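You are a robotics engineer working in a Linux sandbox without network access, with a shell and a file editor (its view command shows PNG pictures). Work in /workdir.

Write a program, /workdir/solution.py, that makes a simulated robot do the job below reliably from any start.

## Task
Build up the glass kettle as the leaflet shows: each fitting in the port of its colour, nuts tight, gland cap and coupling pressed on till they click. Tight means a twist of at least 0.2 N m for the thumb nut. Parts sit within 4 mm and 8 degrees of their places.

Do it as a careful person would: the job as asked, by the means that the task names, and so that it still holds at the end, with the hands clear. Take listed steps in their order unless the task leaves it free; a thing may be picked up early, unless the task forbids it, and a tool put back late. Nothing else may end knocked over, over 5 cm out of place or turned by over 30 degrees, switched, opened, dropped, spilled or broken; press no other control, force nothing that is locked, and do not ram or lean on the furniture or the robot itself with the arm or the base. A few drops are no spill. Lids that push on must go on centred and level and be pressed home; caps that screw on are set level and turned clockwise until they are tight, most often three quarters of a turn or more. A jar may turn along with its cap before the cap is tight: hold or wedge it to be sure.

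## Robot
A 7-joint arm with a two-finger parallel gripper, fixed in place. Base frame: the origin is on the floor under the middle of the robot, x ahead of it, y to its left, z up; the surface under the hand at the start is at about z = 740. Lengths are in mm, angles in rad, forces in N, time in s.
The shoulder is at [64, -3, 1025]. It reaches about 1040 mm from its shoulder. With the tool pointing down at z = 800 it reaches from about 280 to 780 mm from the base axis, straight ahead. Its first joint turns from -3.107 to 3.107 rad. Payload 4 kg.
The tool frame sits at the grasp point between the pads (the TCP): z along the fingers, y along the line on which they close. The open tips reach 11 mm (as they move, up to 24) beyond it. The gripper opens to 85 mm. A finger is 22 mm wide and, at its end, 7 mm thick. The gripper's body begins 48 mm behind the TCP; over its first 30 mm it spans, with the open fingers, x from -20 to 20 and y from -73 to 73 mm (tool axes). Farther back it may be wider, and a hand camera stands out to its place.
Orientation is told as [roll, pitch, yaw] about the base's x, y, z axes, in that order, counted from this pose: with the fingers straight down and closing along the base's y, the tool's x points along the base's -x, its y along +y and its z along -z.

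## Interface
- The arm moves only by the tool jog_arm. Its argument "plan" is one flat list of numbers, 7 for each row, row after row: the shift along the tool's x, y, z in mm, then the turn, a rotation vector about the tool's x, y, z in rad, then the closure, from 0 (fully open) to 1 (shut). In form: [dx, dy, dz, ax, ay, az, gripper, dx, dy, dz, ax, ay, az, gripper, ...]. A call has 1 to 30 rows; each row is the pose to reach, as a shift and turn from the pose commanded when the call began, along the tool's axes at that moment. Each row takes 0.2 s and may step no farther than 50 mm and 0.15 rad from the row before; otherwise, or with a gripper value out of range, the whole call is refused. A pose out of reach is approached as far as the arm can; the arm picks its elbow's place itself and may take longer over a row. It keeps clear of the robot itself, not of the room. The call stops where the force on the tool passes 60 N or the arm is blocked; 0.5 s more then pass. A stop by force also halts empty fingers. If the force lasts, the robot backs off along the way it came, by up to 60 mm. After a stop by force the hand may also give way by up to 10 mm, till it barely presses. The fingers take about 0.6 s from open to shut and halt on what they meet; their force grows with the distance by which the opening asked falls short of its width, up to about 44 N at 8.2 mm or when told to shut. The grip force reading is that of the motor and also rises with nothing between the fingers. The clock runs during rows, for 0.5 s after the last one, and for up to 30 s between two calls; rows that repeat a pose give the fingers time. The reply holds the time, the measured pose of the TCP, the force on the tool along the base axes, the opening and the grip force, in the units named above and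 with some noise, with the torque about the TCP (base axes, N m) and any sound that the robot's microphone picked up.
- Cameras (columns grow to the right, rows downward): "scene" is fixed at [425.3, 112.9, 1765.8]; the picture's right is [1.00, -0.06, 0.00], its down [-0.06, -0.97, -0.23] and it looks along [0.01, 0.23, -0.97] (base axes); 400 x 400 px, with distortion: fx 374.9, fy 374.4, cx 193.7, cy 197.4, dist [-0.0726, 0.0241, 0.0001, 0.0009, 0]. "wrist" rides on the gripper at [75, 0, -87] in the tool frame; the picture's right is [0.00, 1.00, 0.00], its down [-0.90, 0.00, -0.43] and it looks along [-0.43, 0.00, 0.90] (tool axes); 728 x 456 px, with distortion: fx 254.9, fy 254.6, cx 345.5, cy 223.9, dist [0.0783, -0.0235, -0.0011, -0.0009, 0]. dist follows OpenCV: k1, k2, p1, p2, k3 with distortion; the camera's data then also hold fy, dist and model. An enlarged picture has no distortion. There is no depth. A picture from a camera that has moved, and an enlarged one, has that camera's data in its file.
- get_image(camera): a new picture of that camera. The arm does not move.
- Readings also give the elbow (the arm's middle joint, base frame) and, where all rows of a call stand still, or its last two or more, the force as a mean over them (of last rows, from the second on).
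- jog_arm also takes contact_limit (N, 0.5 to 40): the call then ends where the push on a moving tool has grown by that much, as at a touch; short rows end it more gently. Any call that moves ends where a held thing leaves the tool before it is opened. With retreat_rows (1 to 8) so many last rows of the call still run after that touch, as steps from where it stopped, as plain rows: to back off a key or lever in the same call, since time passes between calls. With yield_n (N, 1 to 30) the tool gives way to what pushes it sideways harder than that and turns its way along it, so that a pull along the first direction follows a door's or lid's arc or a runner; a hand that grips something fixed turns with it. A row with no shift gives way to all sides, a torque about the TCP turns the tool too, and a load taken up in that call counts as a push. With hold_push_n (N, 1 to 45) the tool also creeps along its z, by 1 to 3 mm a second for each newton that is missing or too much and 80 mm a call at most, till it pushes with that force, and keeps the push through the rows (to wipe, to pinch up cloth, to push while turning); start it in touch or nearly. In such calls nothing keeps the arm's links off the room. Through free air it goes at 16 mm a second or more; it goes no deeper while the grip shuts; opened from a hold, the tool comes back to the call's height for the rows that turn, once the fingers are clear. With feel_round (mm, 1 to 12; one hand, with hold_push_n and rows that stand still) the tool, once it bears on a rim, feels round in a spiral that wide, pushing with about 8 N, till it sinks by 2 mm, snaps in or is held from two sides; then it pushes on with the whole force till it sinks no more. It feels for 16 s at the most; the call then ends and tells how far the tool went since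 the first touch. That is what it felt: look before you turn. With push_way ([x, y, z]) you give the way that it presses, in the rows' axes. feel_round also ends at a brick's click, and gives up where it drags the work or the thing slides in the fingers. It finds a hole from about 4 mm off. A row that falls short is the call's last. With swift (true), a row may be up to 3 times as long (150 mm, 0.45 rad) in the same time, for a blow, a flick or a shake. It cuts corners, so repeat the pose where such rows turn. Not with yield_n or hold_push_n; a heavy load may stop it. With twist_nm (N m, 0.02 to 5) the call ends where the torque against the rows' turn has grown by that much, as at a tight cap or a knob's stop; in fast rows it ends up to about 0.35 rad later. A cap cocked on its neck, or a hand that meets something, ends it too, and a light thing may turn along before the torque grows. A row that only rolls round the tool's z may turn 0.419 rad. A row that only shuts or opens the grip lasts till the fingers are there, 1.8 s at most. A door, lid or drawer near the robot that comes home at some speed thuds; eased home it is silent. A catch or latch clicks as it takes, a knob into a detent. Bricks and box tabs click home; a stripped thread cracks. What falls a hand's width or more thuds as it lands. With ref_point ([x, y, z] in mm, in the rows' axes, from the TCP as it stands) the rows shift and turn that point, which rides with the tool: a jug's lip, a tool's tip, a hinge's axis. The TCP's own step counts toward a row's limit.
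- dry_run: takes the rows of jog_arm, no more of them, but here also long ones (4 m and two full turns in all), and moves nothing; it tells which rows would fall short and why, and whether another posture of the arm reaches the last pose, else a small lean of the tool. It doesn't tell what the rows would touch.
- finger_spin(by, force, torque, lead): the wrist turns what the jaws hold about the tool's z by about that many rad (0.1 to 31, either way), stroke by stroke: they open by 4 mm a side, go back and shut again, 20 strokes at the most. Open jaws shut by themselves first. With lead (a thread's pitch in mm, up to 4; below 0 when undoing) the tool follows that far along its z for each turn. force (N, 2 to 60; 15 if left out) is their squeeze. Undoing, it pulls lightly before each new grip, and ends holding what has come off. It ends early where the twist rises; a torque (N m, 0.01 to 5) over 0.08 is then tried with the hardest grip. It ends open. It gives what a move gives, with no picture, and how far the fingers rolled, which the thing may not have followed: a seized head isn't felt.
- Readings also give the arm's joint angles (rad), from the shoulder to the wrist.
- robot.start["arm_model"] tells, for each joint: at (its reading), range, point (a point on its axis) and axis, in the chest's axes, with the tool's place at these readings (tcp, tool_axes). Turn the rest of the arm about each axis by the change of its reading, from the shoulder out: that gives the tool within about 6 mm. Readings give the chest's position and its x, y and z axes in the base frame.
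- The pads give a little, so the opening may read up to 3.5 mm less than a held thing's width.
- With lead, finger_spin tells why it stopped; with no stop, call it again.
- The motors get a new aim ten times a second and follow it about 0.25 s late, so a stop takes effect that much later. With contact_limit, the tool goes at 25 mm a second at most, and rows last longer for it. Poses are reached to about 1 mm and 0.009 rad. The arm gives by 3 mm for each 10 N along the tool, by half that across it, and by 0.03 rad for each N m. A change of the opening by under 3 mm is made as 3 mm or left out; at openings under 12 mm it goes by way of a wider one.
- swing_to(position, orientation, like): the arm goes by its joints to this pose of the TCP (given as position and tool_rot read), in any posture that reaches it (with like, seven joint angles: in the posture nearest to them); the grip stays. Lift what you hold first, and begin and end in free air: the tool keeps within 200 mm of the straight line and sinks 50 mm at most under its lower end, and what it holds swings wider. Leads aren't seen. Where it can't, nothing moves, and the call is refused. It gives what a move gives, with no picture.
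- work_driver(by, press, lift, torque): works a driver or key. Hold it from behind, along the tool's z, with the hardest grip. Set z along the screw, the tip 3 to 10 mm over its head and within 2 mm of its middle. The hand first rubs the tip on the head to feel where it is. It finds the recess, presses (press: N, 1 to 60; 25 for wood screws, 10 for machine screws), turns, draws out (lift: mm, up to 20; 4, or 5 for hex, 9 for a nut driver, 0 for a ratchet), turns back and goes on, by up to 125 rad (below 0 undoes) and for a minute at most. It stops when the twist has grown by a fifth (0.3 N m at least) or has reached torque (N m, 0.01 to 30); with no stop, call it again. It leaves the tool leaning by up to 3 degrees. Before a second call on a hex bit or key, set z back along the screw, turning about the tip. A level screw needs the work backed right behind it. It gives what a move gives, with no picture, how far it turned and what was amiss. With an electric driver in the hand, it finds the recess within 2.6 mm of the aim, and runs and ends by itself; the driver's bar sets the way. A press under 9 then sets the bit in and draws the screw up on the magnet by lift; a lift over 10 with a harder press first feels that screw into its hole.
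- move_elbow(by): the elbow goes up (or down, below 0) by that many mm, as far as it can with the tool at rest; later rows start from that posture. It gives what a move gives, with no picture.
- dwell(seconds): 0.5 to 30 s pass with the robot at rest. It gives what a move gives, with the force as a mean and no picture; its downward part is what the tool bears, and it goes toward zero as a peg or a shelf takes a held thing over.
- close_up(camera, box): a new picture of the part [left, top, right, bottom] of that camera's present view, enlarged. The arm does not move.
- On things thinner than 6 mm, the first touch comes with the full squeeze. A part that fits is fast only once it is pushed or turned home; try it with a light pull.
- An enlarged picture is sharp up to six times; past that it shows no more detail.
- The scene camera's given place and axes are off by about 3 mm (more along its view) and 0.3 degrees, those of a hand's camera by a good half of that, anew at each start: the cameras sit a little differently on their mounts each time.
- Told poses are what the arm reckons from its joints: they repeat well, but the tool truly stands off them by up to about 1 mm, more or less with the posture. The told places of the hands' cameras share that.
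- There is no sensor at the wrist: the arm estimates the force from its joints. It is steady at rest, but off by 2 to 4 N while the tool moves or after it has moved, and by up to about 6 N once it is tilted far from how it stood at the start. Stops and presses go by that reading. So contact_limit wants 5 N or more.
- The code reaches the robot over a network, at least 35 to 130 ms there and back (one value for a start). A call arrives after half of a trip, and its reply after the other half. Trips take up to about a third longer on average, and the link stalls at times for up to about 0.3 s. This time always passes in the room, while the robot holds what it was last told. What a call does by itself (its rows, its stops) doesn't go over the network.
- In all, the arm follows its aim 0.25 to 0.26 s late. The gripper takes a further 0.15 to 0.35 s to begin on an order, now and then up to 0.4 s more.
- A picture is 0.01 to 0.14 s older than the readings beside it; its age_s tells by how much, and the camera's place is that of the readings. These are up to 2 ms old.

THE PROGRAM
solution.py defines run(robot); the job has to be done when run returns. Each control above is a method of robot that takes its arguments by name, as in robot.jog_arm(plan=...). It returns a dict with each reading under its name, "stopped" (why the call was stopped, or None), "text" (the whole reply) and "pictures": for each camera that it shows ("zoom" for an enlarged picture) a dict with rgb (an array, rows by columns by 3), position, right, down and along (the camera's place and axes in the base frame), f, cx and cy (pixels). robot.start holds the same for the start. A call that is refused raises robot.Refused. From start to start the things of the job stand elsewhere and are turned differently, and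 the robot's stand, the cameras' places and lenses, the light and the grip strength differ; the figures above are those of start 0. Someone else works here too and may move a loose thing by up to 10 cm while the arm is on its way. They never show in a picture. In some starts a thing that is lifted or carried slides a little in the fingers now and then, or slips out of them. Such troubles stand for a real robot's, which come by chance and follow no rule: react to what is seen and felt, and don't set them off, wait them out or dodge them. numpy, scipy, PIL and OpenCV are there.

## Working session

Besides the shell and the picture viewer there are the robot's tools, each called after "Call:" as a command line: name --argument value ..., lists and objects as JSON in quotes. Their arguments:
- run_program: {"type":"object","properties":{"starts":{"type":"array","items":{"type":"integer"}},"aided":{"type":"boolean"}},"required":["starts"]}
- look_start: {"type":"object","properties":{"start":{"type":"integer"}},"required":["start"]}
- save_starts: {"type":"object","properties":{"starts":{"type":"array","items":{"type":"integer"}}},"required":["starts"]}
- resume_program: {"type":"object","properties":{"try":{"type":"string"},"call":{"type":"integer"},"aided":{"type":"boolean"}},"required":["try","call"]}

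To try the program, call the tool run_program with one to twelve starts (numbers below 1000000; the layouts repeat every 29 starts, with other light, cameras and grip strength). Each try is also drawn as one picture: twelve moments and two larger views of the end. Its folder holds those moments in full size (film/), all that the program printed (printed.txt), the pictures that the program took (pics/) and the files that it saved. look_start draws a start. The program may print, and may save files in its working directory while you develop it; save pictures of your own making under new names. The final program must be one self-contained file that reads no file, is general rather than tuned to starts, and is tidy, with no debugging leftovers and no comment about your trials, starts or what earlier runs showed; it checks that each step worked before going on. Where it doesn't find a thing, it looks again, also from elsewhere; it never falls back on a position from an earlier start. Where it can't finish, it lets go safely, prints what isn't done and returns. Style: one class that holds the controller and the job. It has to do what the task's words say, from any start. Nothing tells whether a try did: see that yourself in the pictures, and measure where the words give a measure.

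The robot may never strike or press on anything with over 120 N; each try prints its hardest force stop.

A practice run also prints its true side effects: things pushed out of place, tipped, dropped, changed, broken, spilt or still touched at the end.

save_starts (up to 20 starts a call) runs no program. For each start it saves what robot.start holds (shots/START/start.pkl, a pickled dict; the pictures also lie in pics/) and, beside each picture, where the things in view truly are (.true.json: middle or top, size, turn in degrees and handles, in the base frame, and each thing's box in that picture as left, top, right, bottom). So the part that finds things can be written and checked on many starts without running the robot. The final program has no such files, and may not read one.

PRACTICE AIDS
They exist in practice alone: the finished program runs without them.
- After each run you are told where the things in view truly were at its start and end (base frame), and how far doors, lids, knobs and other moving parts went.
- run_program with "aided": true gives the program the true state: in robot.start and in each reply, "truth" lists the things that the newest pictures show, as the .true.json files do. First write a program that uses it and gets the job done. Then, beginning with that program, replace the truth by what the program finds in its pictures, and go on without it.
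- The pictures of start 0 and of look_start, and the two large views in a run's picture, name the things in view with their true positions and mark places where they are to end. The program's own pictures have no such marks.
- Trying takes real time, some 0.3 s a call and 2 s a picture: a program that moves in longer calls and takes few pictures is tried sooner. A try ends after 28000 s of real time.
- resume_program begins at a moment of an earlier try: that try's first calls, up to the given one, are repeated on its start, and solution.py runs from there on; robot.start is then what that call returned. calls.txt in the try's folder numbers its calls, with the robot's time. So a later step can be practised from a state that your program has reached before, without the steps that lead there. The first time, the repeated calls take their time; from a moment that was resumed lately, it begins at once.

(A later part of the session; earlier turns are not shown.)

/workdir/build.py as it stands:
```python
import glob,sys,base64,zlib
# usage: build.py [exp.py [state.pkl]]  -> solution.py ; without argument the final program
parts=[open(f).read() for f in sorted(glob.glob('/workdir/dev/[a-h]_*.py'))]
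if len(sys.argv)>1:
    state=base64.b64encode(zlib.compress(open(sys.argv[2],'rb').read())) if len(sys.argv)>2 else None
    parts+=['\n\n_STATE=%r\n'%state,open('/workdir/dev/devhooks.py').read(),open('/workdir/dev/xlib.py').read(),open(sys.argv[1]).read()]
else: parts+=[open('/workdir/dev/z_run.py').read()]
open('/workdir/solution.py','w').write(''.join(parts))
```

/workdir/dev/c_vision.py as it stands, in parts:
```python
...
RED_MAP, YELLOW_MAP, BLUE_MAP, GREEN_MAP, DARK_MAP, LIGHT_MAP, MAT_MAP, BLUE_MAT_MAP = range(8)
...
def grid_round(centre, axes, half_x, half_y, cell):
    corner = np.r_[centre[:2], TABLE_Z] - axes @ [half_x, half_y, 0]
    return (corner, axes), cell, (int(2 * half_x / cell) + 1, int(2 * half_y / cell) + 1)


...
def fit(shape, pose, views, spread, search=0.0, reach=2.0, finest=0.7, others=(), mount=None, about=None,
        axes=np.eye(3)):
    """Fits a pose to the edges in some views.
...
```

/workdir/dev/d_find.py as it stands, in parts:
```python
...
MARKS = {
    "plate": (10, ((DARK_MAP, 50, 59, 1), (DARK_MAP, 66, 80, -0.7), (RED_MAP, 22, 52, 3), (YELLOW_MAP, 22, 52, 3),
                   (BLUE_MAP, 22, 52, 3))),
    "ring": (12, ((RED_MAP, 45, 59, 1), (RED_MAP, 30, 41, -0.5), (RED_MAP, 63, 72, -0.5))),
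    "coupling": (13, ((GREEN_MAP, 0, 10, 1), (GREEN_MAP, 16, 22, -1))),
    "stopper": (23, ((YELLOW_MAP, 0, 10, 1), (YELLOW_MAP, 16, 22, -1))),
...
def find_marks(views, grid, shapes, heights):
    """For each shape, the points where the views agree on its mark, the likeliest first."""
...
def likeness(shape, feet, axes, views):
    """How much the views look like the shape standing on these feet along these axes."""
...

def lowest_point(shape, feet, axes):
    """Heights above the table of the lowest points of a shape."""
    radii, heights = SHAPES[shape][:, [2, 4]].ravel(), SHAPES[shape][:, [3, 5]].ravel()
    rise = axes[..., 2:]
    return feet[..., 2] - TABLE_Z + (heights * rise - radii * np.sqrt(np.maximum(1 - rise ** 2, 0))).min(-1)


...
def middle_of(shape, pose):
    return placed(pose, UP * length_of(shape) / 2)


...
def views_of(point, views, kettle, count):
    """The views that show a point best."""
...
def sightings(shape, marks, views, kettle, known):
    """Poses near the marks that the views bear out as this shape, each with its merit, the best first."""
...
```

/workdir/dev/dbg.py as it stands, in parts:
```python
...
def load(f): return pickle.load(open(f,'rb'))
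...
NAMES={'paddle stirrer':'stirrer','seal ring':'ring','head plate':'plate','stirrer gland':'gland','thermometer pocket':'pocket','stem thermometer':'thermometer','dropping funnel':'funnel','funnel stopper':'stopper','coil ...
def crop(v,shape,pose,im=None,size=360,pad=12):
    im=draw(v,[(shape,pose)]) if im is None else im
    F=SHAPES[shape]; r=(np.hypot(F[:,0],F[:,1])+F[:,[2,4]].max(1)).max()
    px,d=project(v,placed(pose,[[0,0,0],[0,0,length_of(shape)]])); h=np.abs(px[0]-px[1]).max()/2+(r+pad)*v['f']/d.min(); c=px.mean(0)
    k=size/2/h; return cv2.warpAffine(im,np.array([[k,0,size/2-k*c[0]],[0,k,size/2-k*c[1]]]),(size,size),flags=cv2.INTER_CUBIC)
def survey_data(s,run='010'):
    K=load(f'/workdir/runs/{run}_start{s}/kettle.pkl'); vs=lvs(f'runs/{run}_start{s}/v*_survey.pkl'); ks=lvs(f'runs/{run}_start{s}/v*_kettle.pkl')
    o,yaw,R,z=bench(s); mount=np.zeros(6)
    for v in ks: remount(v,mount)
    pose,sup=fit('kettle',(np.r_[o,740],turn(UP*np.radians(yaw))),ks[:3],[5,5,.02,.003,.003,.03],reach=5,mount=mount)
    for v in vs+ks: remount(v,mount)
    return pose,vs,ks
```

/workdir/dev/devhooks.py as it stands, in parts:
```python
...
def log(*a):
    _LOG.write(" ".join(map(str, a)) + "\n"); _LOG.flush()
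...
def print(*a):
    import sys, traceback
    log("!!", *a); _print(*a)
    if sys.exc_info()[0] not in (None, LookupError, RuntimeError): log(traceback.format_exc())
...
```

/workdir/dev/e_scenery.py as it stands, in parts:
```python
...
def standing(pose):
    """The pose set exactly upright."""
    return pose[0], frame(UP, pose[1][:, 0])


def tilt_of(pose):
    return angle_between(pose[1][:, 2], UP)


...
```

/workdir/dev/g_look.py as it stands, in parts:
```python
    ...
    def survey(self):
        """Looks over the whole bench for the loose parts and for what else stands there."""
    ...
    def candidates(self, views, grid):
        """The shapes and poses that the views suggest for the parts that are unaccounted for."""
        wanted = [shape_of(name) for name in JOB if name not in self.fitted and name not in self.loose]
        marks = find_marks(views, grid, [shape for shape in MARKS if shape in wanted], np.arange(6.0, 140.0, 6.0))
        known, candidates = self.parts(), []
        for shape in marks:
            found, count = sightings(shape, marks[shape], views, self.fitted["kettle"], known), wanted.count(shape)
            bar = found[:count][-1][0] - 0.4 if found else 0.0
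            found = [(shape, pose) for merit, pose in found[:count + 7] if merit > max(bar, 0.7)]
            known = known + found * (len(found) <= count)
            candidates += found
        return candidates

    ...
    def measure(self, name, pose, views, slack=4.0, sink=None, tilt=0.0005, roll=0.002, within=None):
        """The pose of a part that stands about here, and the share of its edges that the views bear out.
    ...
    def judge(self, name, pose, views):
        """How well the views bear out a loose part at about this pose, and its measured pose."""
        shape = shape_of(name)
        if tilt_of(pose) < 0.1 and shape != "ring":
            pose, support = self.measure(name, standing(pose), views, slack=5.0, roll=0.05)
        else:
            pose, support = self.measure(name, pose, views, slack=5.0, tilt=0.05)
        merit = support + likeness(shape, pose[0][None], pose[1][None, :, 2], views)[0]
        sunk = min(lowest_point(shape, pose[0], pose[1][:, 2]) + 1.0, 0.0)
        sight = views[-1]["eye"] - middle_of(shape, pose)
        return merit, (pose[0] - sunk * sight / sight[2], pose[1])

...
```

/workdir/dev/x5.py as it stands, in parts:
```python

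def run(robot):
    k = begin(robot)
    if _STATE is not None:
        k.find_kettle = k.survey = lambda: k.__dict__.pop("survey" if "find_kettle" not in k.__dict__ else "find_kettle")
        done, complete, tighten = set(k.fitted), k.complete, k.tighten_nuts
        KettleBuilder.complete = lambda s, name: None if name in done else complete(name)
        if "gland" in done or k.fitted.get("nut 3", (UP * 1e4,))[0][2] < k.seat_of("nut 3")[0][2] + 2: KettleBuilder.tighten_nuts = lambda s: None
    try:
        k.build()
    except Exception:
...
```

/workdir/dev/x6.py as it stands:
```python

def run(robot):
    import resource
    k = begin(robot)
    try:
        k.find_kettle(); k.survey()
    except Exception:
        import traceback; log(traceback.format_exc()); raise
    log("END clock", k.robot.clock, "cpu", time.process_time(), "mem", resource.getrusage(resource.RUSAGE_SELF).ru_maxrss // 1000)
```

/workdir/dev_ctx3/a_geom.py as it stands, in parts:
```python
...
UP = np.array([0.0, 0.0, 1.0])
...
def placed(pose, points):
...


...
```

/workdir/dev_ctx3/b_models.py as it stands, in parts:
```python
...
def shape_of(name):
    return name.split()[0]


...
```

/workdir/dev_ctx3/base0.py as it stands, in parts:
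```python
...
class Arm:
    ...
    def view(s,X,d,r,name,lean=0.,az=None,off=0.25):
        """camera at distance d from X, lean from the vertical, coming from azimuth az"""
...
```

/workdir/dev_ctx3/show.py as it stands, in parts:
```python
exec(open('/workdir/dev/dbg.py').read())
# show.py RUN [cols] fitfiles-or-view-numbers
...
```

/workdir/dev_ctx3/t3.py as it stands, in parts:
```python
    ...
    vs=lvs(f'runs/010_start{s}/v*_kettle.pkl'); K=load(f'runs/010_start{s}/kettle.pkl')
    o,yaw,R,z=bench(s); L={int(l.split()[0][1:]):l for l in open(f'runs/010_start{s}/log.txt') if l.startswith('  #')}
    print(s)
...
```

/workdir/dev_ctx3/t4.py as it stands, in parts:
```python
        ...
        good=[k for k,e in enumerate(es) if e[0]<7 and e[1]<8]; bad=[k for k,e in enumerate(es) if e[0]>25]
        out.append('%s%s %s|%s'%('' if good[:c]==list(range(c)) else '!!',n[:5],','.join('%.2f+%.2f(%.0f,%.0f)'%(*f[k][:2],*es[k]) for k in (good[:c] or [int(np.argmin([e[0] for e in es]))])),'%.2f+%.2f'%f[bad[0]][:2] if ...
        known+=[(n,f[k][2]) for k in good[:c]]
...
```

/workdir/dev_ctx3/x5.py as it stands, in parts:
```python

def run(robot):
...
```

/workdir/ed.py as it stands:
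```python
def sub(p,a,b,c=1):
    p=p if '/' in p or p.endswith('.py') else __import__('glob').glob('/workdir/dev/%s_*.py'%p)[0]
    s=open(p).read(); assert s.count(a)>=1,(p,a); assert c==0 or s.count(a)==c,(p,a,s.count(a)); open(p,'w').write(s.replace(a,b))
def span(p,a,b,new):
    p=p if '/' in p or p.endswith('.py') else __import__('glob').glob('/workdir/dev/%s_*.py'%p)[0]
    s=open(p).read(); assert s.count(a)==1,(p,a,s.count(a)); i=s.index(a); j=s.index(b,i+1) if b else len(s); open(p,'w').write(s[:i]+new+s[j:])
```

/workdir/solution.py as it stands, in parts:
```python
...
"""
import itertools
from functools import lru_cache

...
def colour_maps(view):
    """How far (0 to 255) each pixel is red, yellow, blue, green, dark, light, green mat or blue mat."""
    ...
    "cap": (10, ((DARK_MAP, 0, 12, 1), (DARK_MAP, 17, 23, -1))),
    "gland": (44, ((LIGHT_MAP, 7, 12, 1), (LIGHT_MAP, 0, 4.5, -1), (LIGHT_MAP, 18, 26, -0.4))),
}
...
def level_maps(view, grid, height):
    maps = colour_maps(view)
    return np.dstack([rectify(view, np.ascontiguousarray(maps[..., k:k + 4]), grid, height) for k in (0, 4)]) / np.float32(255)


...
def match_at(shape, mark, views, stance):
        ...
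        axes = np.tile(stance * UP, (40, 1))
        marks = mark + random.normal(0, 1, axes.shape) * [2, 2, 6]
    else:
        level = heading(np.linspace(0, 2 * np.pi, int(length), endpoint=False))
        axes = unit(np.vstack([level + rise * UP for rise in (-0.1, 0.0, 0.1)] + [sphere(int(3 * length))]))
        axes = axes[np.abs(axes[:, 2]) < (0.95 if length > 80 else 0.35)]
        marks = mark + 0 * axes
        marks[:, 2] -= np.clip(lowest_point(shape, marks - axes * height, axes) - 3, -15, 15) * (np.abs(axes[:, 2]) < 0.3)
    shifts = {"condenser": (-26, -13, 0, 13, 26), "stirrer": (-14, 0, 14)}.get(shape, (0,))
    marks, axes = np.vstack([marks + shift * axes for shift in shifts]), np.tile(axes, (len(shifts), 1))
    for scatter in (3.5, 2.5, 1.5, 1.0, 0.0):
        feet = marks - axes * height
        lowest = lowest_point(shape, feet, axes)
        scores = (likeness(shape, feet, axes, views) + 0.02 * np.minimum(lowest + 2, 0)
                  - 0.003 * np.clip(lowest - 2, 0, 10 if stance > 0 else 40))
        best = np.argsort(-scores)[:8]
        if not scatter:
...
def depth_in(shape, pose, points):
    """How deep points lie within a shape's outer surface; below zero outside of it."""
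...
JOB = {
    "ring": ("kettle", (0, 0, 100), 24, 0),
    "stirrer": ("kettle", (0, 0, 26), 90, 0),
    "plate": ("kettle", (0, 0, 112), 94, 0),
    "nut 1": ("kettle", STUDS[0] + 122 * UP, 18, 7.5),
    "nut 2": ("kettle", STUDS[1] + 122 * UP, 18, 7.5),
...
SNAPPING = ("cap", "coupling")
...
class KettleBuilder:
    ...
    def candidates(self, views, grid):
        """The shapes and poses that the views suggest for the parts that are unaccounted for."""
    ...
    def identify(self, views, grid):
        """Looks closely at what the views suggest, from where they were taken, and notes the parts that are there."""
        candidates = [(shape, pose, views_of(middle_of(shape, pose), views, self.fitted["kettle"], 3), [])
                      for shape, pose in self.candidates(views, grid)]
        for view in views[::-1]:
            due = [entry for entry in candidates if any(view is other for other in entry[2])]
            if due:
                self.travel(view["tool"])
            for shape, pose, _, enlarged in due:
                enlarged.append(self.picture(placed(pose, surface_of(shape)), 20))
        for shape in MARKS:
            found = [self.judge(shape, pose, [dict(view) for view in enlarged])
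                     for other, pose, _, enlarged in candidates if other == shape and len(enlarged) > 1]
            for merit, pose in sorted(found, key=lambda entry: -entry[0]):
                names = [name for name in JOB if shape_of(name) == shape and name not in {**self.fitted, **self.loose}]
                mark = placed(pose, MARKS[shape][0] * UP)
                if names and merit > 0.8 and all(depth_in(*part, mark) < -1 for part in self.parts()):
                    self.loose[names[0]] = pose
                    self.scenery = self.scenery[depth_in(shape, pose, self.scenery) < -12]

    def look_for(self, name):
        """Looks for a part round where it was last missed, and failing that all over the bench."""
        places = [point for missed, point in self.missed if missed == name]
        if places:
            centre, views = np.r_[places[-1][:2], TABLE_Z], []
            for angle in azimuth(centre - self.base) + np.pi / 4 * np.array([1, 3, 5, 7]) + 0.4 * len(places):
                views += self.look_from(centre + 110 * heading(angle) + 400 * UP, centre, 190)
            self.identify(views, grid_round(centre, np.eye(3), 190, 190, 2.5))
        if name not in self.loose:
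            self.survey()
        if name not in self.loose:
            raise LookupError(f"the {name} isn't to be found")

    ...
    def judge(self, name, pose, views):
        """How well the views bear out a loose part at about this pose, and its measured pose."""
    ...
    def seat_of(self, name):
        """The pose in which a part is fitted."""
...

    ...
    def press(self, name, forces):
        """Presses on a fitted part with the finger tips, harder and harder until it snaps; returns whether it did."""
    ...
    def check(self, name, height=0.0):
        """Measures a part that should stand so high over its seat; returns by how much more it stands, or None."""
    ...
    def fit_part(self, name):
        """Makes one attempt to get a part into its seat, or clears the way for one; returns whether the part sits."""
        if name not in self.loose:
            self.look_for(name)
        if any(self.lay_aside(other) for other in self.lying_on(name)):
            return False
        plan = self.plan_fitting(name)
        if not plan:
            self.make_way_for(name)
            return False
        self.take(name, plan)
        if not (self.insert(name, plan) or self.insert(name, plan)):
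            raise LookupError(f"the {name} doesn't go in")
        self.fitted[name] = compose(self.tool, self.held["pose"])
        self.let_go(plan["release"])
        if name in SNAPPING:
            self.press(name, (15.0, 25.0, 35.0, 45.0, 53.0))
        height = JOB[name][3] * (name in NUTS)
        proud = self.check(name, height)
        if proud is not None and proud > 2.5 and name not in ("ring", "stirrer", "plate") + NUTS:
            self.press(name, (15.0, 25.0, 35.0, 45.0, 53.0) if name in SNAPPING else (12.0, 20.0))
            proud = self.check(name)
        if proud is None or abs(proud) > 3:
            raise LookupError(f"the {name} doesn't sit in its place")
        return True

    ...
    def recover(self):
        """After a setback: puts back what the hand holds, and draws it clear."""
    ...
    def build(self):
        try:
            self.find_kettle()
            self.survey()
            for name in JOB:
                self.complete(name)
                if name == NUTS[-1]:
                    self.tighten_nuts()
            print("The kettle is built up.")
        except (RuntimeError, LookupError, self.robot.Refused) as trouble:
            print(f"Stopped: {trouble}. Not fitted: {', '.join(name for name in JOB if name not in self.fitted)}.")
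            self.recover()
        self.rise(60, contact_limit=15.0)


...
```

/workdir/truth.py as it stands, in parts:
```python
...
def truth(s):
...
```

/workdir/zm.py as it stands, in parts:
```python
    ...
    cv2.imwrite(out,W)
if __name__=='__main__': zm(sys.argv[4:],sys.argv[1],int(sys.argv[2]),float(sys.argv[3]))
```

Call:
run_program --starts '[2,8,13]'

```text
start 2: the program ran to its end; ended at 166 s after 246 calls; force stops 0; side effects: none; picture: runs/023_start2/film.png
truly, at the start (base frame, mm): paddle stirrer middle [670.0, 13.0, 762.0], turned -153.0 degrees; seal ring middle [320.0, -231.0, 746.0], turned -91.0 degrees; head plate middle [338.0, 59.0, 762.0], turned 94.0 degrees; stirrer gland middle [462.0, 181.0, 817.0], turned -90.0 degrees; thermometer pocket middle [369.0, -85.0, 749.0], turned -110.0 degrees; stem thermometer middle [461.0, 281.0, 785.0], turned -102.0 degrees; dropping funnel middle [532.0, -231.0, 756.0], turned 150.0 degrees; funnel stopper middle [320.0, -331.0, 779.0], turned -90.0 degrees; coil condenser middle [647.0, -184.0, 803.0], turned -106.0 degrees; vacuum nozzle middle [440.0, -331.0, 788.0], turned -90.0 degrees; gland cap middle [570.0, 175.0, 747.0], turned -100.0 degrees; stirrer coupling middle [458.0, -215.0, 751.0], turned -20.0 degrees; thumb nut middle [475.0, 62.0, 748.0], turned -121.0 degrees; thumb nut middle [634.0, -213.0, 748.0], turned -104.0 degrees; thumb nut middle [680.0, -10.0, 748.0], turned -138.0 degrees; glass kettle middle [503.0, -75.0, 810.0], turned -90.0 degrees
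truly, at the end (base frame, mm): paddle stirrer middle [670.0, 13.0, 762.0], turned -153.0 degrees; seal ring middle [320.0, -231.0, 746.0], turned -91.0 degrees; head plate middle [338.0, 59.0, 762.0], turned 94.0 degrees; stirrer gland middle [462.0, 181.0, 817.0], turned -90.0 degrees; thermometer pocket middle [369.0, -85.0, 749.0], turned -110.0 degrees; stem thermometer middle [461.0, 281.0, 785.0], turned -102.0 degrees; dropping funnel middle [532.0, -231.0, 756.0], turned 150.0 degrees; funnel stopper middle [320.0, -331.0, 779.0], turned -90.0 degrees; coil condenser middle [647.0, -184.0, 803.0], turned -106.0 degrees; vacuum nozzle middle [440.0, -331.0, 788.0], turned -90.0 degrees; gland cap middle [570.0, 175.0, 747.0], turned -100.0 degrees; stirrer coupling middle [458.0, -215.0, 751.0], turned -20.0 degrees; thumb nut middle [475.0, 62.0, 748.0], turned -121.0 degrees; thumb nut middle [634.0, -213.0, 748.0], turned -104.0 degrees; thumb nut middle [680.0, -10.0, 748.0], turned -138.0 degrees; collar nut middle [440.0, 347.0, 753.0], turned -90.0 degrees

start 8: the program ran to its end; ended at 170 s after 221 calls; force stops 0; side effects: none; picture: runs/023_start8/film.png
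truly, at the start (base frame, mm): paddle stirrer middle [539.0, -339.0, 755.0], turned 47.0 degrees; seal ring middle [63.0, -408.0, 746.0], turned 50.0 degrees; head plate middle [245.0, -232.0, 762.0], turned 48.0 degrees; stirrer gland middle [419.0, -234.0, 817.0], turned -135.0 degrees; thermometer pocket middle [332.0, -146.0, 790.0], turned -135.0 degrees; stem thermometer middle [301.0, -90.0, 750.0], turned -105.0 degrees; dropping funnel middle [105.0, -675.0, 758.0], turned 106.0 degrees; funnel stopper middle [-43.0, -496.0, 779.0], turned -135.0 degrees; coil condenser middle [371.0, -526.0, 803.0], turned 140.0 degrees; vacuum nozzle middle [42.0, -581.0, 788.0], turned -135.0 degrees; gland cap middle [410.0, -470.0, 747.0], turned -153.0 degrees; stirrer coupling middle [134.0, -318.0, 751.0], turned -47.0 degrees; thumb nut middle [367.0, -330.0, 748.0], turned 161.0 degrees; thumb nut middle [312.0, -589.0, 748.0], turned 93.0 degrees; thumb nut middle [39.0, -698.0, 748.0], turned -76.0 degrees; glass kettle middle [267.0, -444.0, 810.0], turned -135.0 degrees
truly, at the end (base frame, mm): paddle stirrer middle [539.0, -339.0, 755.0], turned 47.0 degrees; seal ring middle [63.0, -408.0, 746.0], turned 50.0 degrees; head plate middle [245.0, -232.0, 762.0], turned 48.0 degrees; stirrer gland middle [419.0, -234.0, 817.0], turned -135.0 degrees; thermometer pocket middle [332.0, -146.0, 790.0], turned -135.0 degrees; stem thermometer middle [301.0, -90.0, 750.0], turned -105.0 degrees; dropping funnel middle [105.0, -675.0, 758.0], turned 106.0 degrees; funnel stopper middle [-43.0, -496.0, 779.0], turned -135.0 degrees; coil condenser middle [371.0, -526.0, 803.0], turned 140.0 degrees; vacuum nozzle middle [42.0, -581.0, 788.0], turned -135.0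 degrees; gland cap middle [410.0, -470.0, 747.0], turned -153.0 degrees; stirrer coupling middle [134.0, -318.0, 751.0], turned -47.0 degrees; thumb nut middle [367.0, -330.0, 748.0], turned 161.0 degrees; thumb nut middle [312.0, -589.0, 748.0], turned 93.0 degrees; thumb nut middle [39.0, -698.0, 748.0], turned -76.0 degrees; collar nut middle [521.0, -101.0, 753.0], turned -135.0 degrees

start 13: the program ran to its end; ended at 172 s after 203 calls; force stops 0; side effects: none; picture: runs/023_start13/film.png
truly, at the start (base frame, mm): paddle stirrer middle [475.0, 463.0, 763.0], turned 145.0 degrees; seal ring middle [503.0, 8.0, 746.0], turned 117.0 degrees; head plate middle [316.0, 252.0, 762.0], turned 135.0 degrees; stirrer gland middle [305.0, 419.0, 817.0], turned -45.0 degrees; thermometer pocket middle [181.0, 292.0, 749.0], turned 1.0 degrees; stem thermometer middle [435.0, 547.0, 750.0], turned 135.0 degrees; dropping funnel middle [674.0, 171.0, 757.0], turned -1.0 degrees; funnel stopper middle [566.0, -43.0, 779.0], turned -45.0 degrees; coil condenser middle [654.0, -51.0, 803.0], turned 39.0 degrees; vacuum nozzle middle [651.0, 42.0, 788.0], turned -45.0 degrees; gland cap middle [590.0, 442.0, 747.0], turned -58.0 degrees; stirrer coupling middle [451.0, 142.0, 751.0], turned 22.0 degrees; thumb nut middle [366.0, 441.0, 748.0], turned 54.0 degrees; thumb nut middle [686.0, 295.0, 748.0], turned 78.0 degrees; thumb nut middle [346.0, 366.0, 748.0], turned 50.0 degrees; collar nut middle [257.0, 535.0, 753.0], turned -45.0 degrees
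truly, at the end (base frame, mm): paddle stirrer middle [475.0, 463.0, 763.0], turned 145.0 degrees; seal ring middle [503.0, 8.0, 746.0], turned 117.0 degrees; head plate middle [316.0, 252.0, 762.0], turned 135.0 degrees; stirrer gland middle [305.0, 419.0, 817.0], turned -45.0 degrees; thermometer pocket middle [181.0, 292.0, 749.0], turned 1.0 degrees; stem thermometer middle [435.0, 547.0, 750.0], turned 135.0 degrees; dropping funnel middle [674.0, 171.0, 757.0], turned -1.0 degrees; funnel stopper middle [566.0, -43.0, 779.0], turned -45.0 degrees; coil condenser middle [654.0, -51.0, 803.0], turned 39.0 degrees; vacuum nozzle middle [651.0, 42.0, 788.0], turned -45.0 degrees; gland cap middle [590.0, 442.0, 747.0], turned -58.0 degrees; stirrer coupling middle [451.0, 142.0, 751.0], turned 22.0 degrees; thumb nut middle [366.0, 441.0, 748.0], turned 54.0 degrees; thumb nut middle [686.0, 295.0, 748.0], turned 78.0 degrees; thumb nut middle [346.0, 366.0, 748.0], turned 50.0 degrees; collar nut middle [172.0, 521.0, 753.0], turned -45.0 degrees
```

```bash
cd /workdir && cat > dev/t8.py <<'E'
exec(open('/workdir/dev/dbg.py').read())
import re
def judged(run):
    out=[]
    with open(f'/workdir/runs/{run}/judged.pkl','rb') as f:
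        while True:
            try: out.append(pickle.load(f))
            except EOFError: return out
def err(n,pose,T):
    c=middle_of(n,pose)+(pose[1]@[0,11,0] if n=='plate' else 0)
    return min([(np.linalg.norm(c-t['centre']),abs(np.degrees(np.arccos(pose[1][2,2]))-t['tilt'])) for t in T if NAMES.get(t['name'])==n] or [(999,0)])
if __name__=='__main__':
  for d in sorted(glob.glob(f'/workdir/runs/{sys.argv[1]}*'),key=lambda d:int(d.split('start')[1])):
    run=d.split('/')[-1]; s=int(run.split('start')[1])%29; T=truth(s); J=judged(run); out=[]
    st=sorted(glob.glob(d+'/state_*survey.pkl'))
    if not st: print(run,'no survey'); continue
    n0,S=load(st[0]); J=[j for j in J if max(j[2])<=n0]
    for n in MARKS:
        js=sorted([(j[3][0],err(n,j[3][1],T)) for j in J if j[0]==n],reverse=True)
        good=[j for j in js if j[1][0]<6 and j[1][1]<8]; bad=[j for j in js if j not in good]
        ch=[err(n,p,T) for k,p in S['loose'].items() if shape_of(k)==n]
        ok=len(ch)==(3 if n=='nut' else 1) and all(e[0]<6 and e[1]<8 for e in ch)
        out.append('%s%s %s|%s'%('' if ok else '!!',n[:4],','.join('%.2f'%j[0] for j in good[:3 if n=='nut' else 1]),'%.2f%s'%(bad[0][0],'~' if bad[0][1][0]<25 else '') if bad else ''))
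    print(run,' '.join(out).replace('0.','.'),re.findall('CANDS.*|END.*',open(d+'/log.txt').read())[:2])
E
python3 dev/t8.py 023
```

```text
023_start2 plat .91| ring 1.49| coup 1.32| stop 1.45|1.32~ nozz 1.37|1.17~ !!nut 1.23,1.15,.95|1.11~ funn 1.27| pock 1.32| !!cond .76|.50 stir .90|.72 ther 1.17|1.14~ cap 1.04|.93 !!glan .77|.84 ['CANDS cpu 33 52', 'END clock 165.1 cpu 59.029907089 mem 449']
023_start8 plat .99| ring 1.60| coup 1.54| stop 1.61|1.45~ nozz 1.50|1.26~ nut 1.42,1.24,1.16|1.14~ funn 1.45| pock .98|.91~ cond .85|.59 stir 1.12|.71 !!ther |.94 cap 1.09|1.08~ glan .86|.77 ['CANDS cpu 33 43', 'END clock 169.4 cpu 56.212071893 mem 424']
023_start13 plat 1.09| ring 1.71| coup 1.84| stop 1.71|1.50~ nozz 1.71|1.39~ nut 1.48,1.39,1.36|1.17~ funn 1.57| pock 1.44| cond 1.26| stir 1.08|.88 ther 1.17|.93 cap 1.33|1.21~ !!glan |.57 ['CANDS cpu 33 38', 'END clock 171.0 cpu 55.530273092 mem 423']
```

```bash
cd /workdir && cat > dev/t9.py <<'E'
exec(open('/workdir/dev/t8.py').read().split("if __name__")[0])
run=sys.argv[1]; s=int(run.split('start')[1])%29; T=truth(s); J=judged(run); ims=[]
for n in sys.argv[2:]:
    for j in sorted([j for j in J if j[0]==n],key=lambda j:-j[3][0])[:4]:
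        vs=[lv(f'/workdir/runs/{run}/v{k:03d}.pkl') for k in j[2]]; p=j[3][1]
        per=[fit(n,p,[v],[1,1,1,.003,.003,.003],0,1.2,.5) for v in vs]
        print(n,'%.2f'%j[3][0],'err %.0f %.0f'%err(n,p,T),'joint %.2f'%fit(n,p,vs,[1e-3]*3+[1e-5]*3,0,.5,.5)[1],'per',[round(float(x[1]),2) for x in per],'like',[round(float(likeness(n,x[0][0][None],x[0][1][None,:,2],[v])[0]),2) for v,x in zip(vs,per)],[round(v['f']/np.linalg.norm(v['eye']-p[0]),1) for v in vs])
        ims+=[crop(v,n,p,size=220) for v in vs]+[np.zeros((220,220,3),np.uint8)]*(3-len(vs))
zm(ims,cols=6,scale=1)
E
python3 dev/t9.py 023_start2 gland nut condenser
```

```text
gland 0.84 err 171 0 joint 0.32 per [0.52, 0.51, 0.28] like [0.59, 0.64, 0.37] [np.float64(3.5), np.float64(3.6), np.float64(3.3)]
gland 0.77 err 1 0 joint 0.37 per [0.51, 0.67, 0.54] like [0.39, 0.37, 0.46] [np.float64(3.7), np.float64(4.0), np.float64(3.6)]
gland 0.75 err 169 178 joint 0.29 per [0.35, 0.54, 0.11] like [0.47, 0.64, 0.31] [np.float64(3.9), np.float64(4.1), np.float64(3.7)]
gland 0.58 err 128 179 joint 0.20 per [0.19, 0.2, 0.29] like [0.34, 0.33, 0.41] [np.float64(3.7), np.float64(3.7), np.float64(4.0)]
nut 1.23 err 1 0 joint 0.50 per [0.88, 0.86, 0.89] like [0.85, 0.82, 0.53] [np.float64(3.3), np.float64(3.3), np.float64(3.5)]
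nut 1.15 err 2 0 joint 0.49 per [0.89, 0.89, 0.88] like [0.97, 0.65, 0.68] [np.float64(3.3), np.float64(3.5), np.float64(3.3)]
nut 1.11 err 9 51 joint 0.37 per [0.23, 0.4, 0.78] like [0.74, 0.9, 0.67] [np.float64(3.4), np.float64(3.6), np.float64(3.4)]
nut 1.07 err 7 43 joint 0.33 per [0.36, 0.3, 0.32] like [0.75, 0.76, 0.78] [np.float64(3.3), np.float64(3.3), np.float64(3.5)]
condenser 0.76 err 3 0 joint 0.37 per [0.38, 0.64, 0.6] like [0.39, 0.46, 0.45] [np.float64(3.2), np.float64(3.5), np.float64(3.2)]
condenser 0.50 err 288 41 joint 0.18 per [0.15, 0.24, 0.31] like [-0.0, 0.46, 0.5] [np.float64(2.8), np.float64(3.0), np.float64(3.6)]
```

View /workdir/pics/m.png

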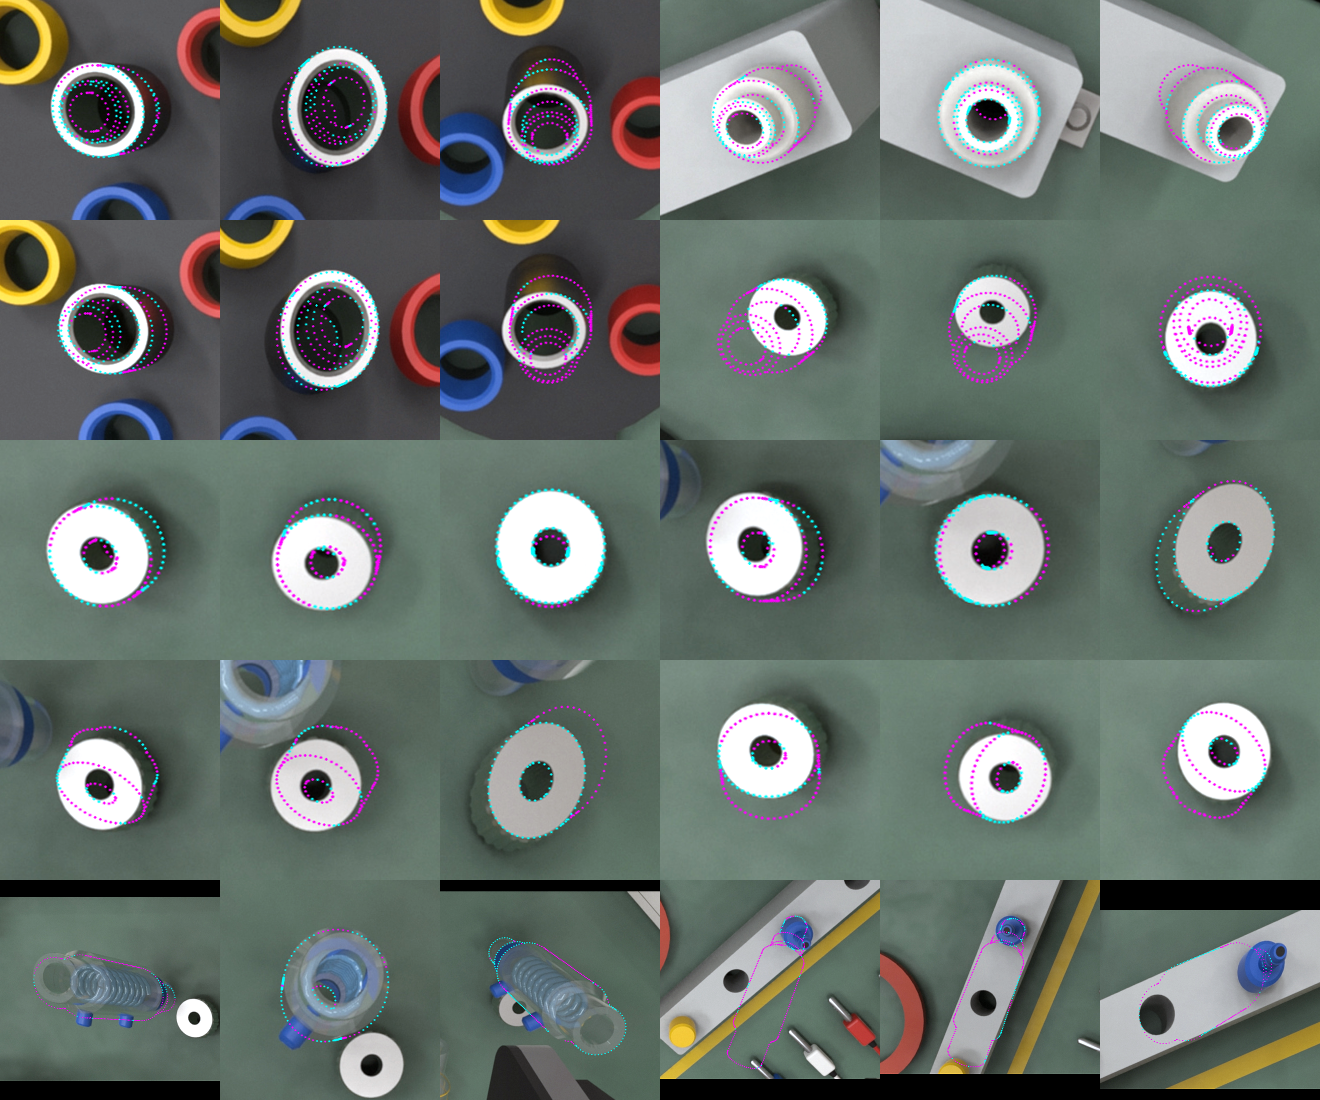

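```bash
cd /workdir && python3 - <<'E'
from ed import *
sub('g','''        merit = support + likeness(shape, pose[0][None], pose[1][None, :, 2], views)[0]
''','''        merit = np.mean([resemblance(shape, pose, view) for view in views])
''')
sub('g','''            pose, support = self.measure(name, standing(pose), views, slack=5.0, roll=0.05)
        else:
            pose, support = self.measure(name, pose, views, slack=5.0, tilt=0.05)''','''            pose = self.measure(name, standing(pose), views, slack=5.0, roll=0.05)[0]
        else:
            pose = self.measure(name, pose, views, slack=5.0, tilt=0.05)[0]''')
sub('g','''            found = [(shape, pose) for merit, pose in found[:count + 7] if merit > max(bar, 0.7)]
            known = known + found * (len(found) <= count)
            candidates += found
''','''            found = [(merit, pose) for merit, pose in found[:count + 7] if merit > max(bar, 0.7)]
            known += [(shape, pose) for merit, pose in found[:count] if merit > 1.35 or len(found) <= count]
            candidates += [(shape, pose) for _, pose in found]
''')
sub('d','''def lowest_point(''','''def resemblance(shape, pose, view):
    """How well one view bears out a shape's edges and colours, allowing for the error of the camera's place."""
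    pose, support = fit(shape, pose, [view], [1, 1, 1, 0.003, 0.003, 0.003], reach=1.5, finest=0.5)
    return support + likeness(shape, pose[0][None], pose[1][None, :, 2], [view])[0]


def lowest_point(''')
E
cat > dev/t10.py <<'E'
exec(open('/workdir/dev/t8.py').read().split("if __name__")[0])
# re-score judged candidates offline
for d in sorted(glob.glob(f'/workdir/runs/{sys.argv[1]}*'),key=lambda d:int(d.split('start')[1])):
    run=d.split('/')[-1]; s=int(run.split('start')[1])%29; T=truth(s); J=judged(run); out=[]
    for n in MARKS:
        js=[]
        for j in J:
            if j[0]!=n: continue
            vs=[lv(f'{d}/v{k:03d}.pkl') for k in j[2]]; p=j[3][1]
            js.append((np.mean([resemblance(n,p,v) for v in vs]),err(n,p,T),np.degrees(tilt_of(p))))
        js.sort(reverse=True)
        good=[j for j in js if j[1][0]<6 and j[1][1]<8]; bad=[j for j in js if j not in good]
        out.append('%s %s|%s'%(n[:4],','.join('%.2f'%j[0] for j in good[:3 if n=='nut' else 1]),'%.2f%s%d'%(bad[0][0],'~' if bad[0][1][0]<25 else '@',bad[0][2]) if bad else ''))
    print(run,' '.join(out).replace('0.','.'),flush=True)
E
python3 dev/t10.py 023
cat > dev/t11.py <<'E'
exec(open('/workdir/dev/t8.py').read().split("if __name__")[0])
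# candidates offline from a run's first tour
def tour(run):
    d=f'/workdir/runs/{run}'; n0,S=load(sorted(glob.glob(d+'/state_*survey.pkl'))[0])
    ns=[int(m) for m in re.findall(r'#(\d+) pic',open(d+'/log.txt').read().split('KETTLE')[1].split('CANDS')[0])]
    return S,[lv(f'{d}/v{k:03d}.pkl') for k in ns[::2]],[lv(f'{d}/v{k:03d}.pkl') for k in ns[1::2]]
if __name__=='__main__':
  for run in sys.argv[2:]:
    s=int(run.split('start')[1])%29; T=truth(s); S,vs,_=tour(run); kp=S['fitted']['kettle']; shapes=sys.argv[1].split(',')
    marks=find_marks(vs,grid_round(placed(kp,[0,-10,0]),kp[1],420,300,2.5),shapes,np.arange(6,140,6.))
    for n in shapes:
        order=list(MARKS); known=[('kettle',kp)]+[(shape_of(k),p) for k,p in S['loose'].items() if order.index(shape_of(k))<min(order.index(n),9)]
        f=sightings(n,marks[n],vs,kp,known)
        print(run,n,' '.join('%.2f(%.0f,%.0f)'%(m,*err(n,p,T)) for m,p in f))
E
python3 dev/t11.py thermometer,gland,stirrer 023_start8 023_start13
```

```text
023_start2 plat 1.17| ring 1.71| coup 1.78| stop 1.83|1.45~178 nozz 1.70|1.36~179 nut 1.65,1.61,1.15|1.29~175 funn 1.56| pock 1.35| cond 1.02|.55@41 stir .93|.75@154 ther 1.22|1.10~165 cap 1.27|.97@76 glan .98|1.01@0
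023_start8 plat 1.19| ring 1.87| coup 1.85| stop 1.85|1.62~179 nozz 1.71|1.38~179 nut 1.74,1.68,1.37|1.35~175 funn 1.53| pock 1.28|1.01~19 cond .94|.65@35 stir 1.17|.67@0 ther |.95@37 cap 1.34|1.11~96 glan 1.00|.82@97
023_start13 plat 1.11| ring 1.85| coup 1.86| stop 1.83|1.62~179 nozz 1.74|1.41~179 nut 1.65,1.50,1.48|1.28~178 funn 1.61| pock 1.53| cond 1.28| stir 1.13|.81@26 ther 1.27|.94@23 cap 1.37|1.11~118 glan |.54@177
023_start8 thermometer 1.27(3,0) 1.20(176,79) 1.17(167,79) 1.08(97,79) 1.03(698,39) 1.01(319,15) 1.00(466,43) 1.00(174,57) 0.98(668,10) 0.97(192,79) 0.94(99,65) 0.92(742,79) 0.86(285,101) 0.85(177,57) 0.85(177,37) 0.83(551,79) 0.78(759,50) 0.77(540,79) 0.72(661,101)
023_start8 gland 1.12(174,0) 1.04(2,1) 0.80(530,0) 0.76(171,180) 0.74(511,0) 0.70(104,103) 0.70(525,67) 0.68(104,0) 0.62(114,0) 0.56(232,0) 0.55(228,72) 0.50(233,179)
023_start8 stirrer 1.32(3,3) 0.97(99,95) 0.92(186,96) 0.85(697,65) 0.85(355,84) 0.81(472,57) 0.80(140,96) 0.78(671,62) 0.78(291,40) 0.76(232,57) 0.76(372,52) 0.75(589,96) 0.74(570,96) 0.72(537,65) 0.70(216,84) 0.69(271,96) 0.68(569,74) 0.67(543,96) 0.65(531,74)
023_start13 thermometer 1.52(2,5) 1.22(183,79) 1.16(113,56) 1.13(174,33) 1.11(107,13) 1.05(637,79) 0.99(190,46) 0.97(428,79) 0.90(427,56) 0.90(668,79) 0.90(98,79) 0.88(654,53) 0.86(565,79) 0.83(332,42) 0.81(546,79) 0.79(685,53) 0.79(53,101) 0.75(461,101) 0.72(584,32)
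023_start13 gland 0.79(147,90) 0.78(166,0) 0.73(140,101) 0.70(135,0) 0.68(167,180) 0.65(148,0) 0.63(234,180) 0.63(143,106) 0.62(136,0) 0.60(235,0) 0.57(190,74) 0.43(475,0)
023_start13 stirrer 1.23(3,1) 1.01(190,92) 0.95(323,64) 0.85(320,55) 0.82(265,68) 0.79(561,77) 0.78(88,92) 0.77(500,92) 0.76(226,91) 0.73(589,67) 0.73(481,92) 0.69(480,66) 0.67(450,92) 0.67(337,88) 0.64(250,70) 0.64(225,92) 0.62(543,88) 0.60(452,74) 0.59(381,68)
```

```bash
cd /workdir && cat > dev/t12.py <<'E'
exec(open('/workdir/dev/t11.py').read().split("if __name__=='__main__':\n  for run")[0])
# rank of true marks for variants
def datasets():
    for r in ('023_start2','023_start8','023_start13'):
        S,vs,_=tour(r); yield int(r.split('start')[1]),S['fitted']['kettle'],vs
    for s in (0,3,4,9,13,17,19,21,22,27):
        kp,vs,ks=survey_data(s); yield s,kp,vs
if __name__=='__main__':
    V={'g0':MARKS['gland'][1],
     'g1':((LIGHT_MAP,7,12,1),(LIGHT_MAP,0,4.5,-1)),
     'g2':((LIGHT_MAP,6,13,1),(DARK_MAP,0,4.5,1),(DARK_MAP,6,13,-1)),
     'g3':((LIGHT_MAP,6,13,1),(LIGHT_MAP,0,4.5,-.5),(LIGHT_MAP,22,34,-.7)),
     'g4':((LIGHT_MAP,6,13,1),(LIGHT_MAP,0,4.5,-1),(LIGHT_MAP,22,34,-.4))}
    for k,v in V.items(): MARKS[k]=(44,v)
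    ims=[]
    for s,kp,vs in datasets():
        T=truth(s); c=np.array([t['centre'] for t in T if t['name']=='stirrer gland'][0])+21*UP
        marks=find_marks(vs,grid_round(placed(kp,[0,-10,0]),kp[1],420,300,2.5),list(V),np.arange(6,140,6.))
        print(s,{k:next(((i,(m-c).round().tolist()) for i,m in enumerate(marks[k]) if np.linalg.norm((m-c)*[1,1,.4])<8),None) for k in V},flush=True)
        if len(ims)<24:
          for v in views_of(c,vs,kp,4): ims.append(crop(v,'gland',(c-44*UP,np.eye(3)),im=u8(v),size=200))
    zm(ims,cols=8,scale=.8)
E
python3 dev/t12.py
```

```text
2 {'g0': (8, [1.0, -1.0, -2.0]), 'g1': (2, [1.0, -1.0, -2.0]), 'g2': (1, [1.0, -1.0, -2.0]), 'g3': (5, [1.0, -1.0, -2.0]), 'g4': (6, [1.0, -1.0, -2.0])}
8 {'g0': (9, [-1.0, 0.0, -1.0]), 'g1': (5, [-3.0, 2.0, -1.0]), 'g2': (1, [-1.0, 0.0, -1.0]), 'g3': (5, [-3.0, 2.0, -1.0]), 'g4': (7, [-1.0, 0.0, -1.0])}
13 {'g0': (22, [-1.0, -2.0, -2.0]), 'g1': (8, [-1.0, -2.0, -2.0]), 'g2': (2, [-3.0, -0.0, -2.0]), 'g3': (6, [-1.0, -2.0, -2.0]), 'g4': (16, [-3.0, -0.0, -2.0])}
0 {'g0': (7, [0.0, -0.0, -2.0]), 'g1': (4, [0.0, -0.0, -2.0]), 'g2': (1, [0.0, -0.0, -2.0]), 'g3': (5, [0.0, -0.0, -2.0]), 'g4': (7, [0.0, -0.0, -2.0])}
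3 {'g0': (5, [1.0, -2.0, -1.0]), 'g1': (1, [1.0, -2.0, -1.0]), 'g2': (1, [1.0, -2.0, -1.0]), 'g3': (4, [1.0, -2.0, -1.0]), 'g4': (2, [1.0, -2.0, -1.0])}
4 {'g0': (4, [-0.0, 2.0, -2.0]), 'g1': (1, [-0.0, 2.0, -2.0]), 'g2': (1, [-0.0, 2.0, -2.0]), 'g3': (4, [-0.0, 2.0, -2.0]), 'g4': (2, [-0.0, 2.0, -2.0])}
9 {'g0': (4, [-1.0, 2.0, -1.0]), 'g1': (1, [-1.0, 2.0, -1.0]), 'g2': (1, [-1.0, 2.0, -1.0]), 'g3': (4, [-1.0, 2.0, -1.0]), 'g4': (2, [-1.0, 2.0, -1.0])}
13 {'g0': (9, [-0.0, -0.0, -1.0]), 'g1': (5, [-0.0, -0.0, -1.0]), 'g2': (1, [-0.0, -0.0, -1.0]), 'g3': (7, [-0.0, -0.0, -1.0]), 'g4': (9, [-0.0, -0.0, -1.0])}
17 {'g0': (4, [1.0, 1.0, 4.0]), 'g1': (1, [-1.0, -1.0, 4.0]), 'g2': (1, [-1.0, -1.0, 4.0]), 'g3': (4, [-1.0, 2.0, -2.0]), 'g4': (2, [-1.0, -1.0, 4.0])}
19 {'g0': (4, [2.0, -1.0, -2.0]), 'g1': (2, [2.0, -1.0, -2.0]), 'g2': (1, [-0.0, -2.0, 4.0]), 'g3': (4, [2.0, -1.0, -2.0]), 'g4': (2, [2.0, -1.0, -2.0])}
21 {'g0': (3, [-1.0, 2.0, -2.0]), 'g1': (2, [-1.0, 2.0, -2.0]), 'g2': (1, [-1.0, 2.0, -2.0]), 'g3': (4, [1.0, -0.0, -2.0]), 'g4': (3, [-1.0, 2.0, -2.0])}
22 {'g0': (5, [1.0, -2.0, -2.0]), 'g1': (1, [1.0, -2.0, -2.0]), 'g2': (1, [1.0, -2.0, -2.0]), 'g3': (5, [1.0, -2.0, -2.0]), 'g4': (4, [1.0, -2.0, -2.0])}
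27 {'g0': (5, [1.0, 2.0, -2.0]), 'g1': (2, [1.0, 2.0, -2.0]), 'g2': (1, [1.0, 2.0, -2.0]), 'g3': (5, [1.0, 2.0, -2.0]), 'g4': (4, [1.0, 2.0, -2.0])}
```

View /workdir/pics/m.png

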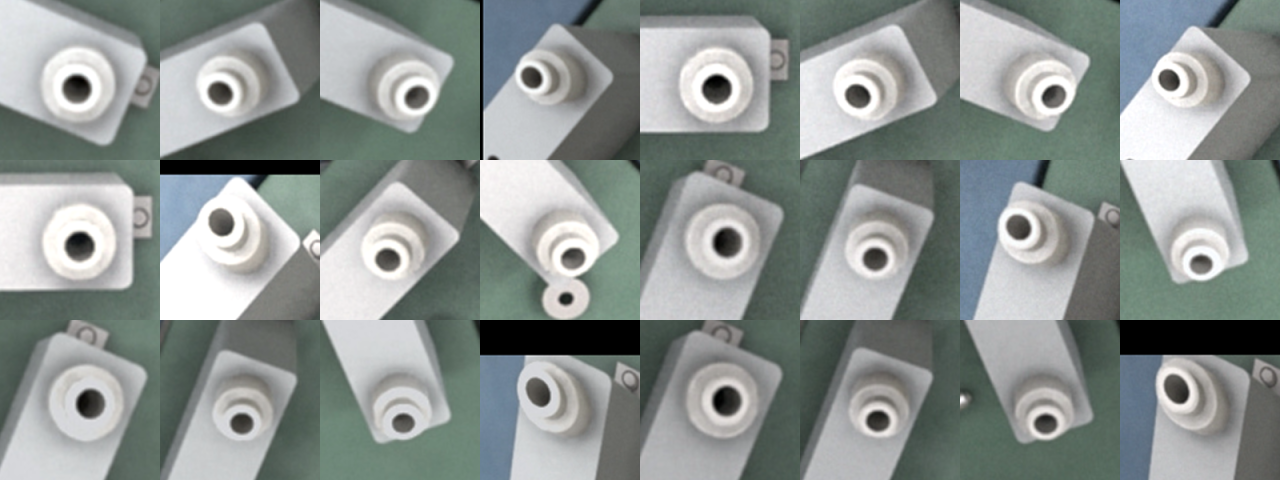

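```bash
cd /workdir && python3 - <<'E'
from ed import *
sub('d','''    "gland": (44, ((LIGHT_MAP, 7, 12, 1), (LIGHT_MAP, 0, 4.5, -1), (LIGHT_MAP, 18, 26, -0.4))),''','''    "gland": (44, ((LIGHT_MAP, 6, 13, 1), (DARK_MAP, 0, 4.5, 1), (DARK_MAP, 6, 13, -1), (LIGHT_MAP, 22, 34, -0.5))),''')
sub('d','''"stirrer": (-14, 0, 14)}''','''"stirrer": (-14, 0, 14), "gland": (0, 18)}''')
sub('e','''        maps = colour_maps(view)
        del view["maps"]
''','''        maps = colour_maps(dict(view))
''')
sub('g','''                      for shape, pose in self.candidates(views, grid)]''','''                      for shape, pose in self.candidates([dict(view) for view in views], grid)]''')
span('g','''        for shape in MARKS:
            found = [self.judge(''','''    def look_for(''','''        for shape in MARKS:
            misses = np.array([point for name, point in self.missed if shape_of(name) == shape]).reshape(-1, 3)
            found = [self.judge(shape, pose, [dict(view) for view in enlarged])
                     for other, pose, _, enlarged in candidates if other == shape and len(enlarged) > 1]
            found = [(merit + 0.15 * (tilt_of(pose) < 0.1)
                      - 0.15 * (np.linalg.norm(misses - middle_of(shape, pose), axis=1) < 15).sum(), pose)
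                     for merit, pose in found]
            for merit, pose in sorted(found, key=lambda entry: -entry[0]):
                names = [name for name in JOB if shape_of(name) == shape and name not in {**self.fitted, **self.loose}]
                mark = placed(pose, MARKS[shape][0] * UP)
                if names and merit > 0.8 - 0.05 * self.setbacks and all(depth_in(*part, mark) < -1 for part in self.parts()):
                    self.loose[names[0]] = pose
                    self.scenery = self.scenery[depth_in(shape, pose, self.scenery) < -12]

''')
sub('h','''        if name in SNAPPING:
            self.press(name, (15.0, 25.0, 35.0, 45.0, 53.0))
        height''','''        if name in SNAPPING and self.press(name, (15.0, 25.0, 35.0, 45.0, 53.0)):
            self.fitted[name] = self.seat_of(name)
            self.check(name)
            return True
        height''')
sub('h','''            print(f"Stopped: {trouble}. Not fitted: {', '.join(name for name in JOB if name not in self.fitted)}.")
            self.recover()
''','''            print(f"Stopped: {trouble}. Not fitted: {', '.join(name for name in JOB if name not in self.fitted)}.")
            with contextlib.suppress(LookupError, self.robot.Refused):
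                self.recover()
''')
sub('a','import itertools\n','import contextlib\nimport itertools\n')
print('ok')
E
python3 build.py dev/x5.py; python3 -c "import ast;ast.parse(open('solution.py').read())"
```

```text
ok
```

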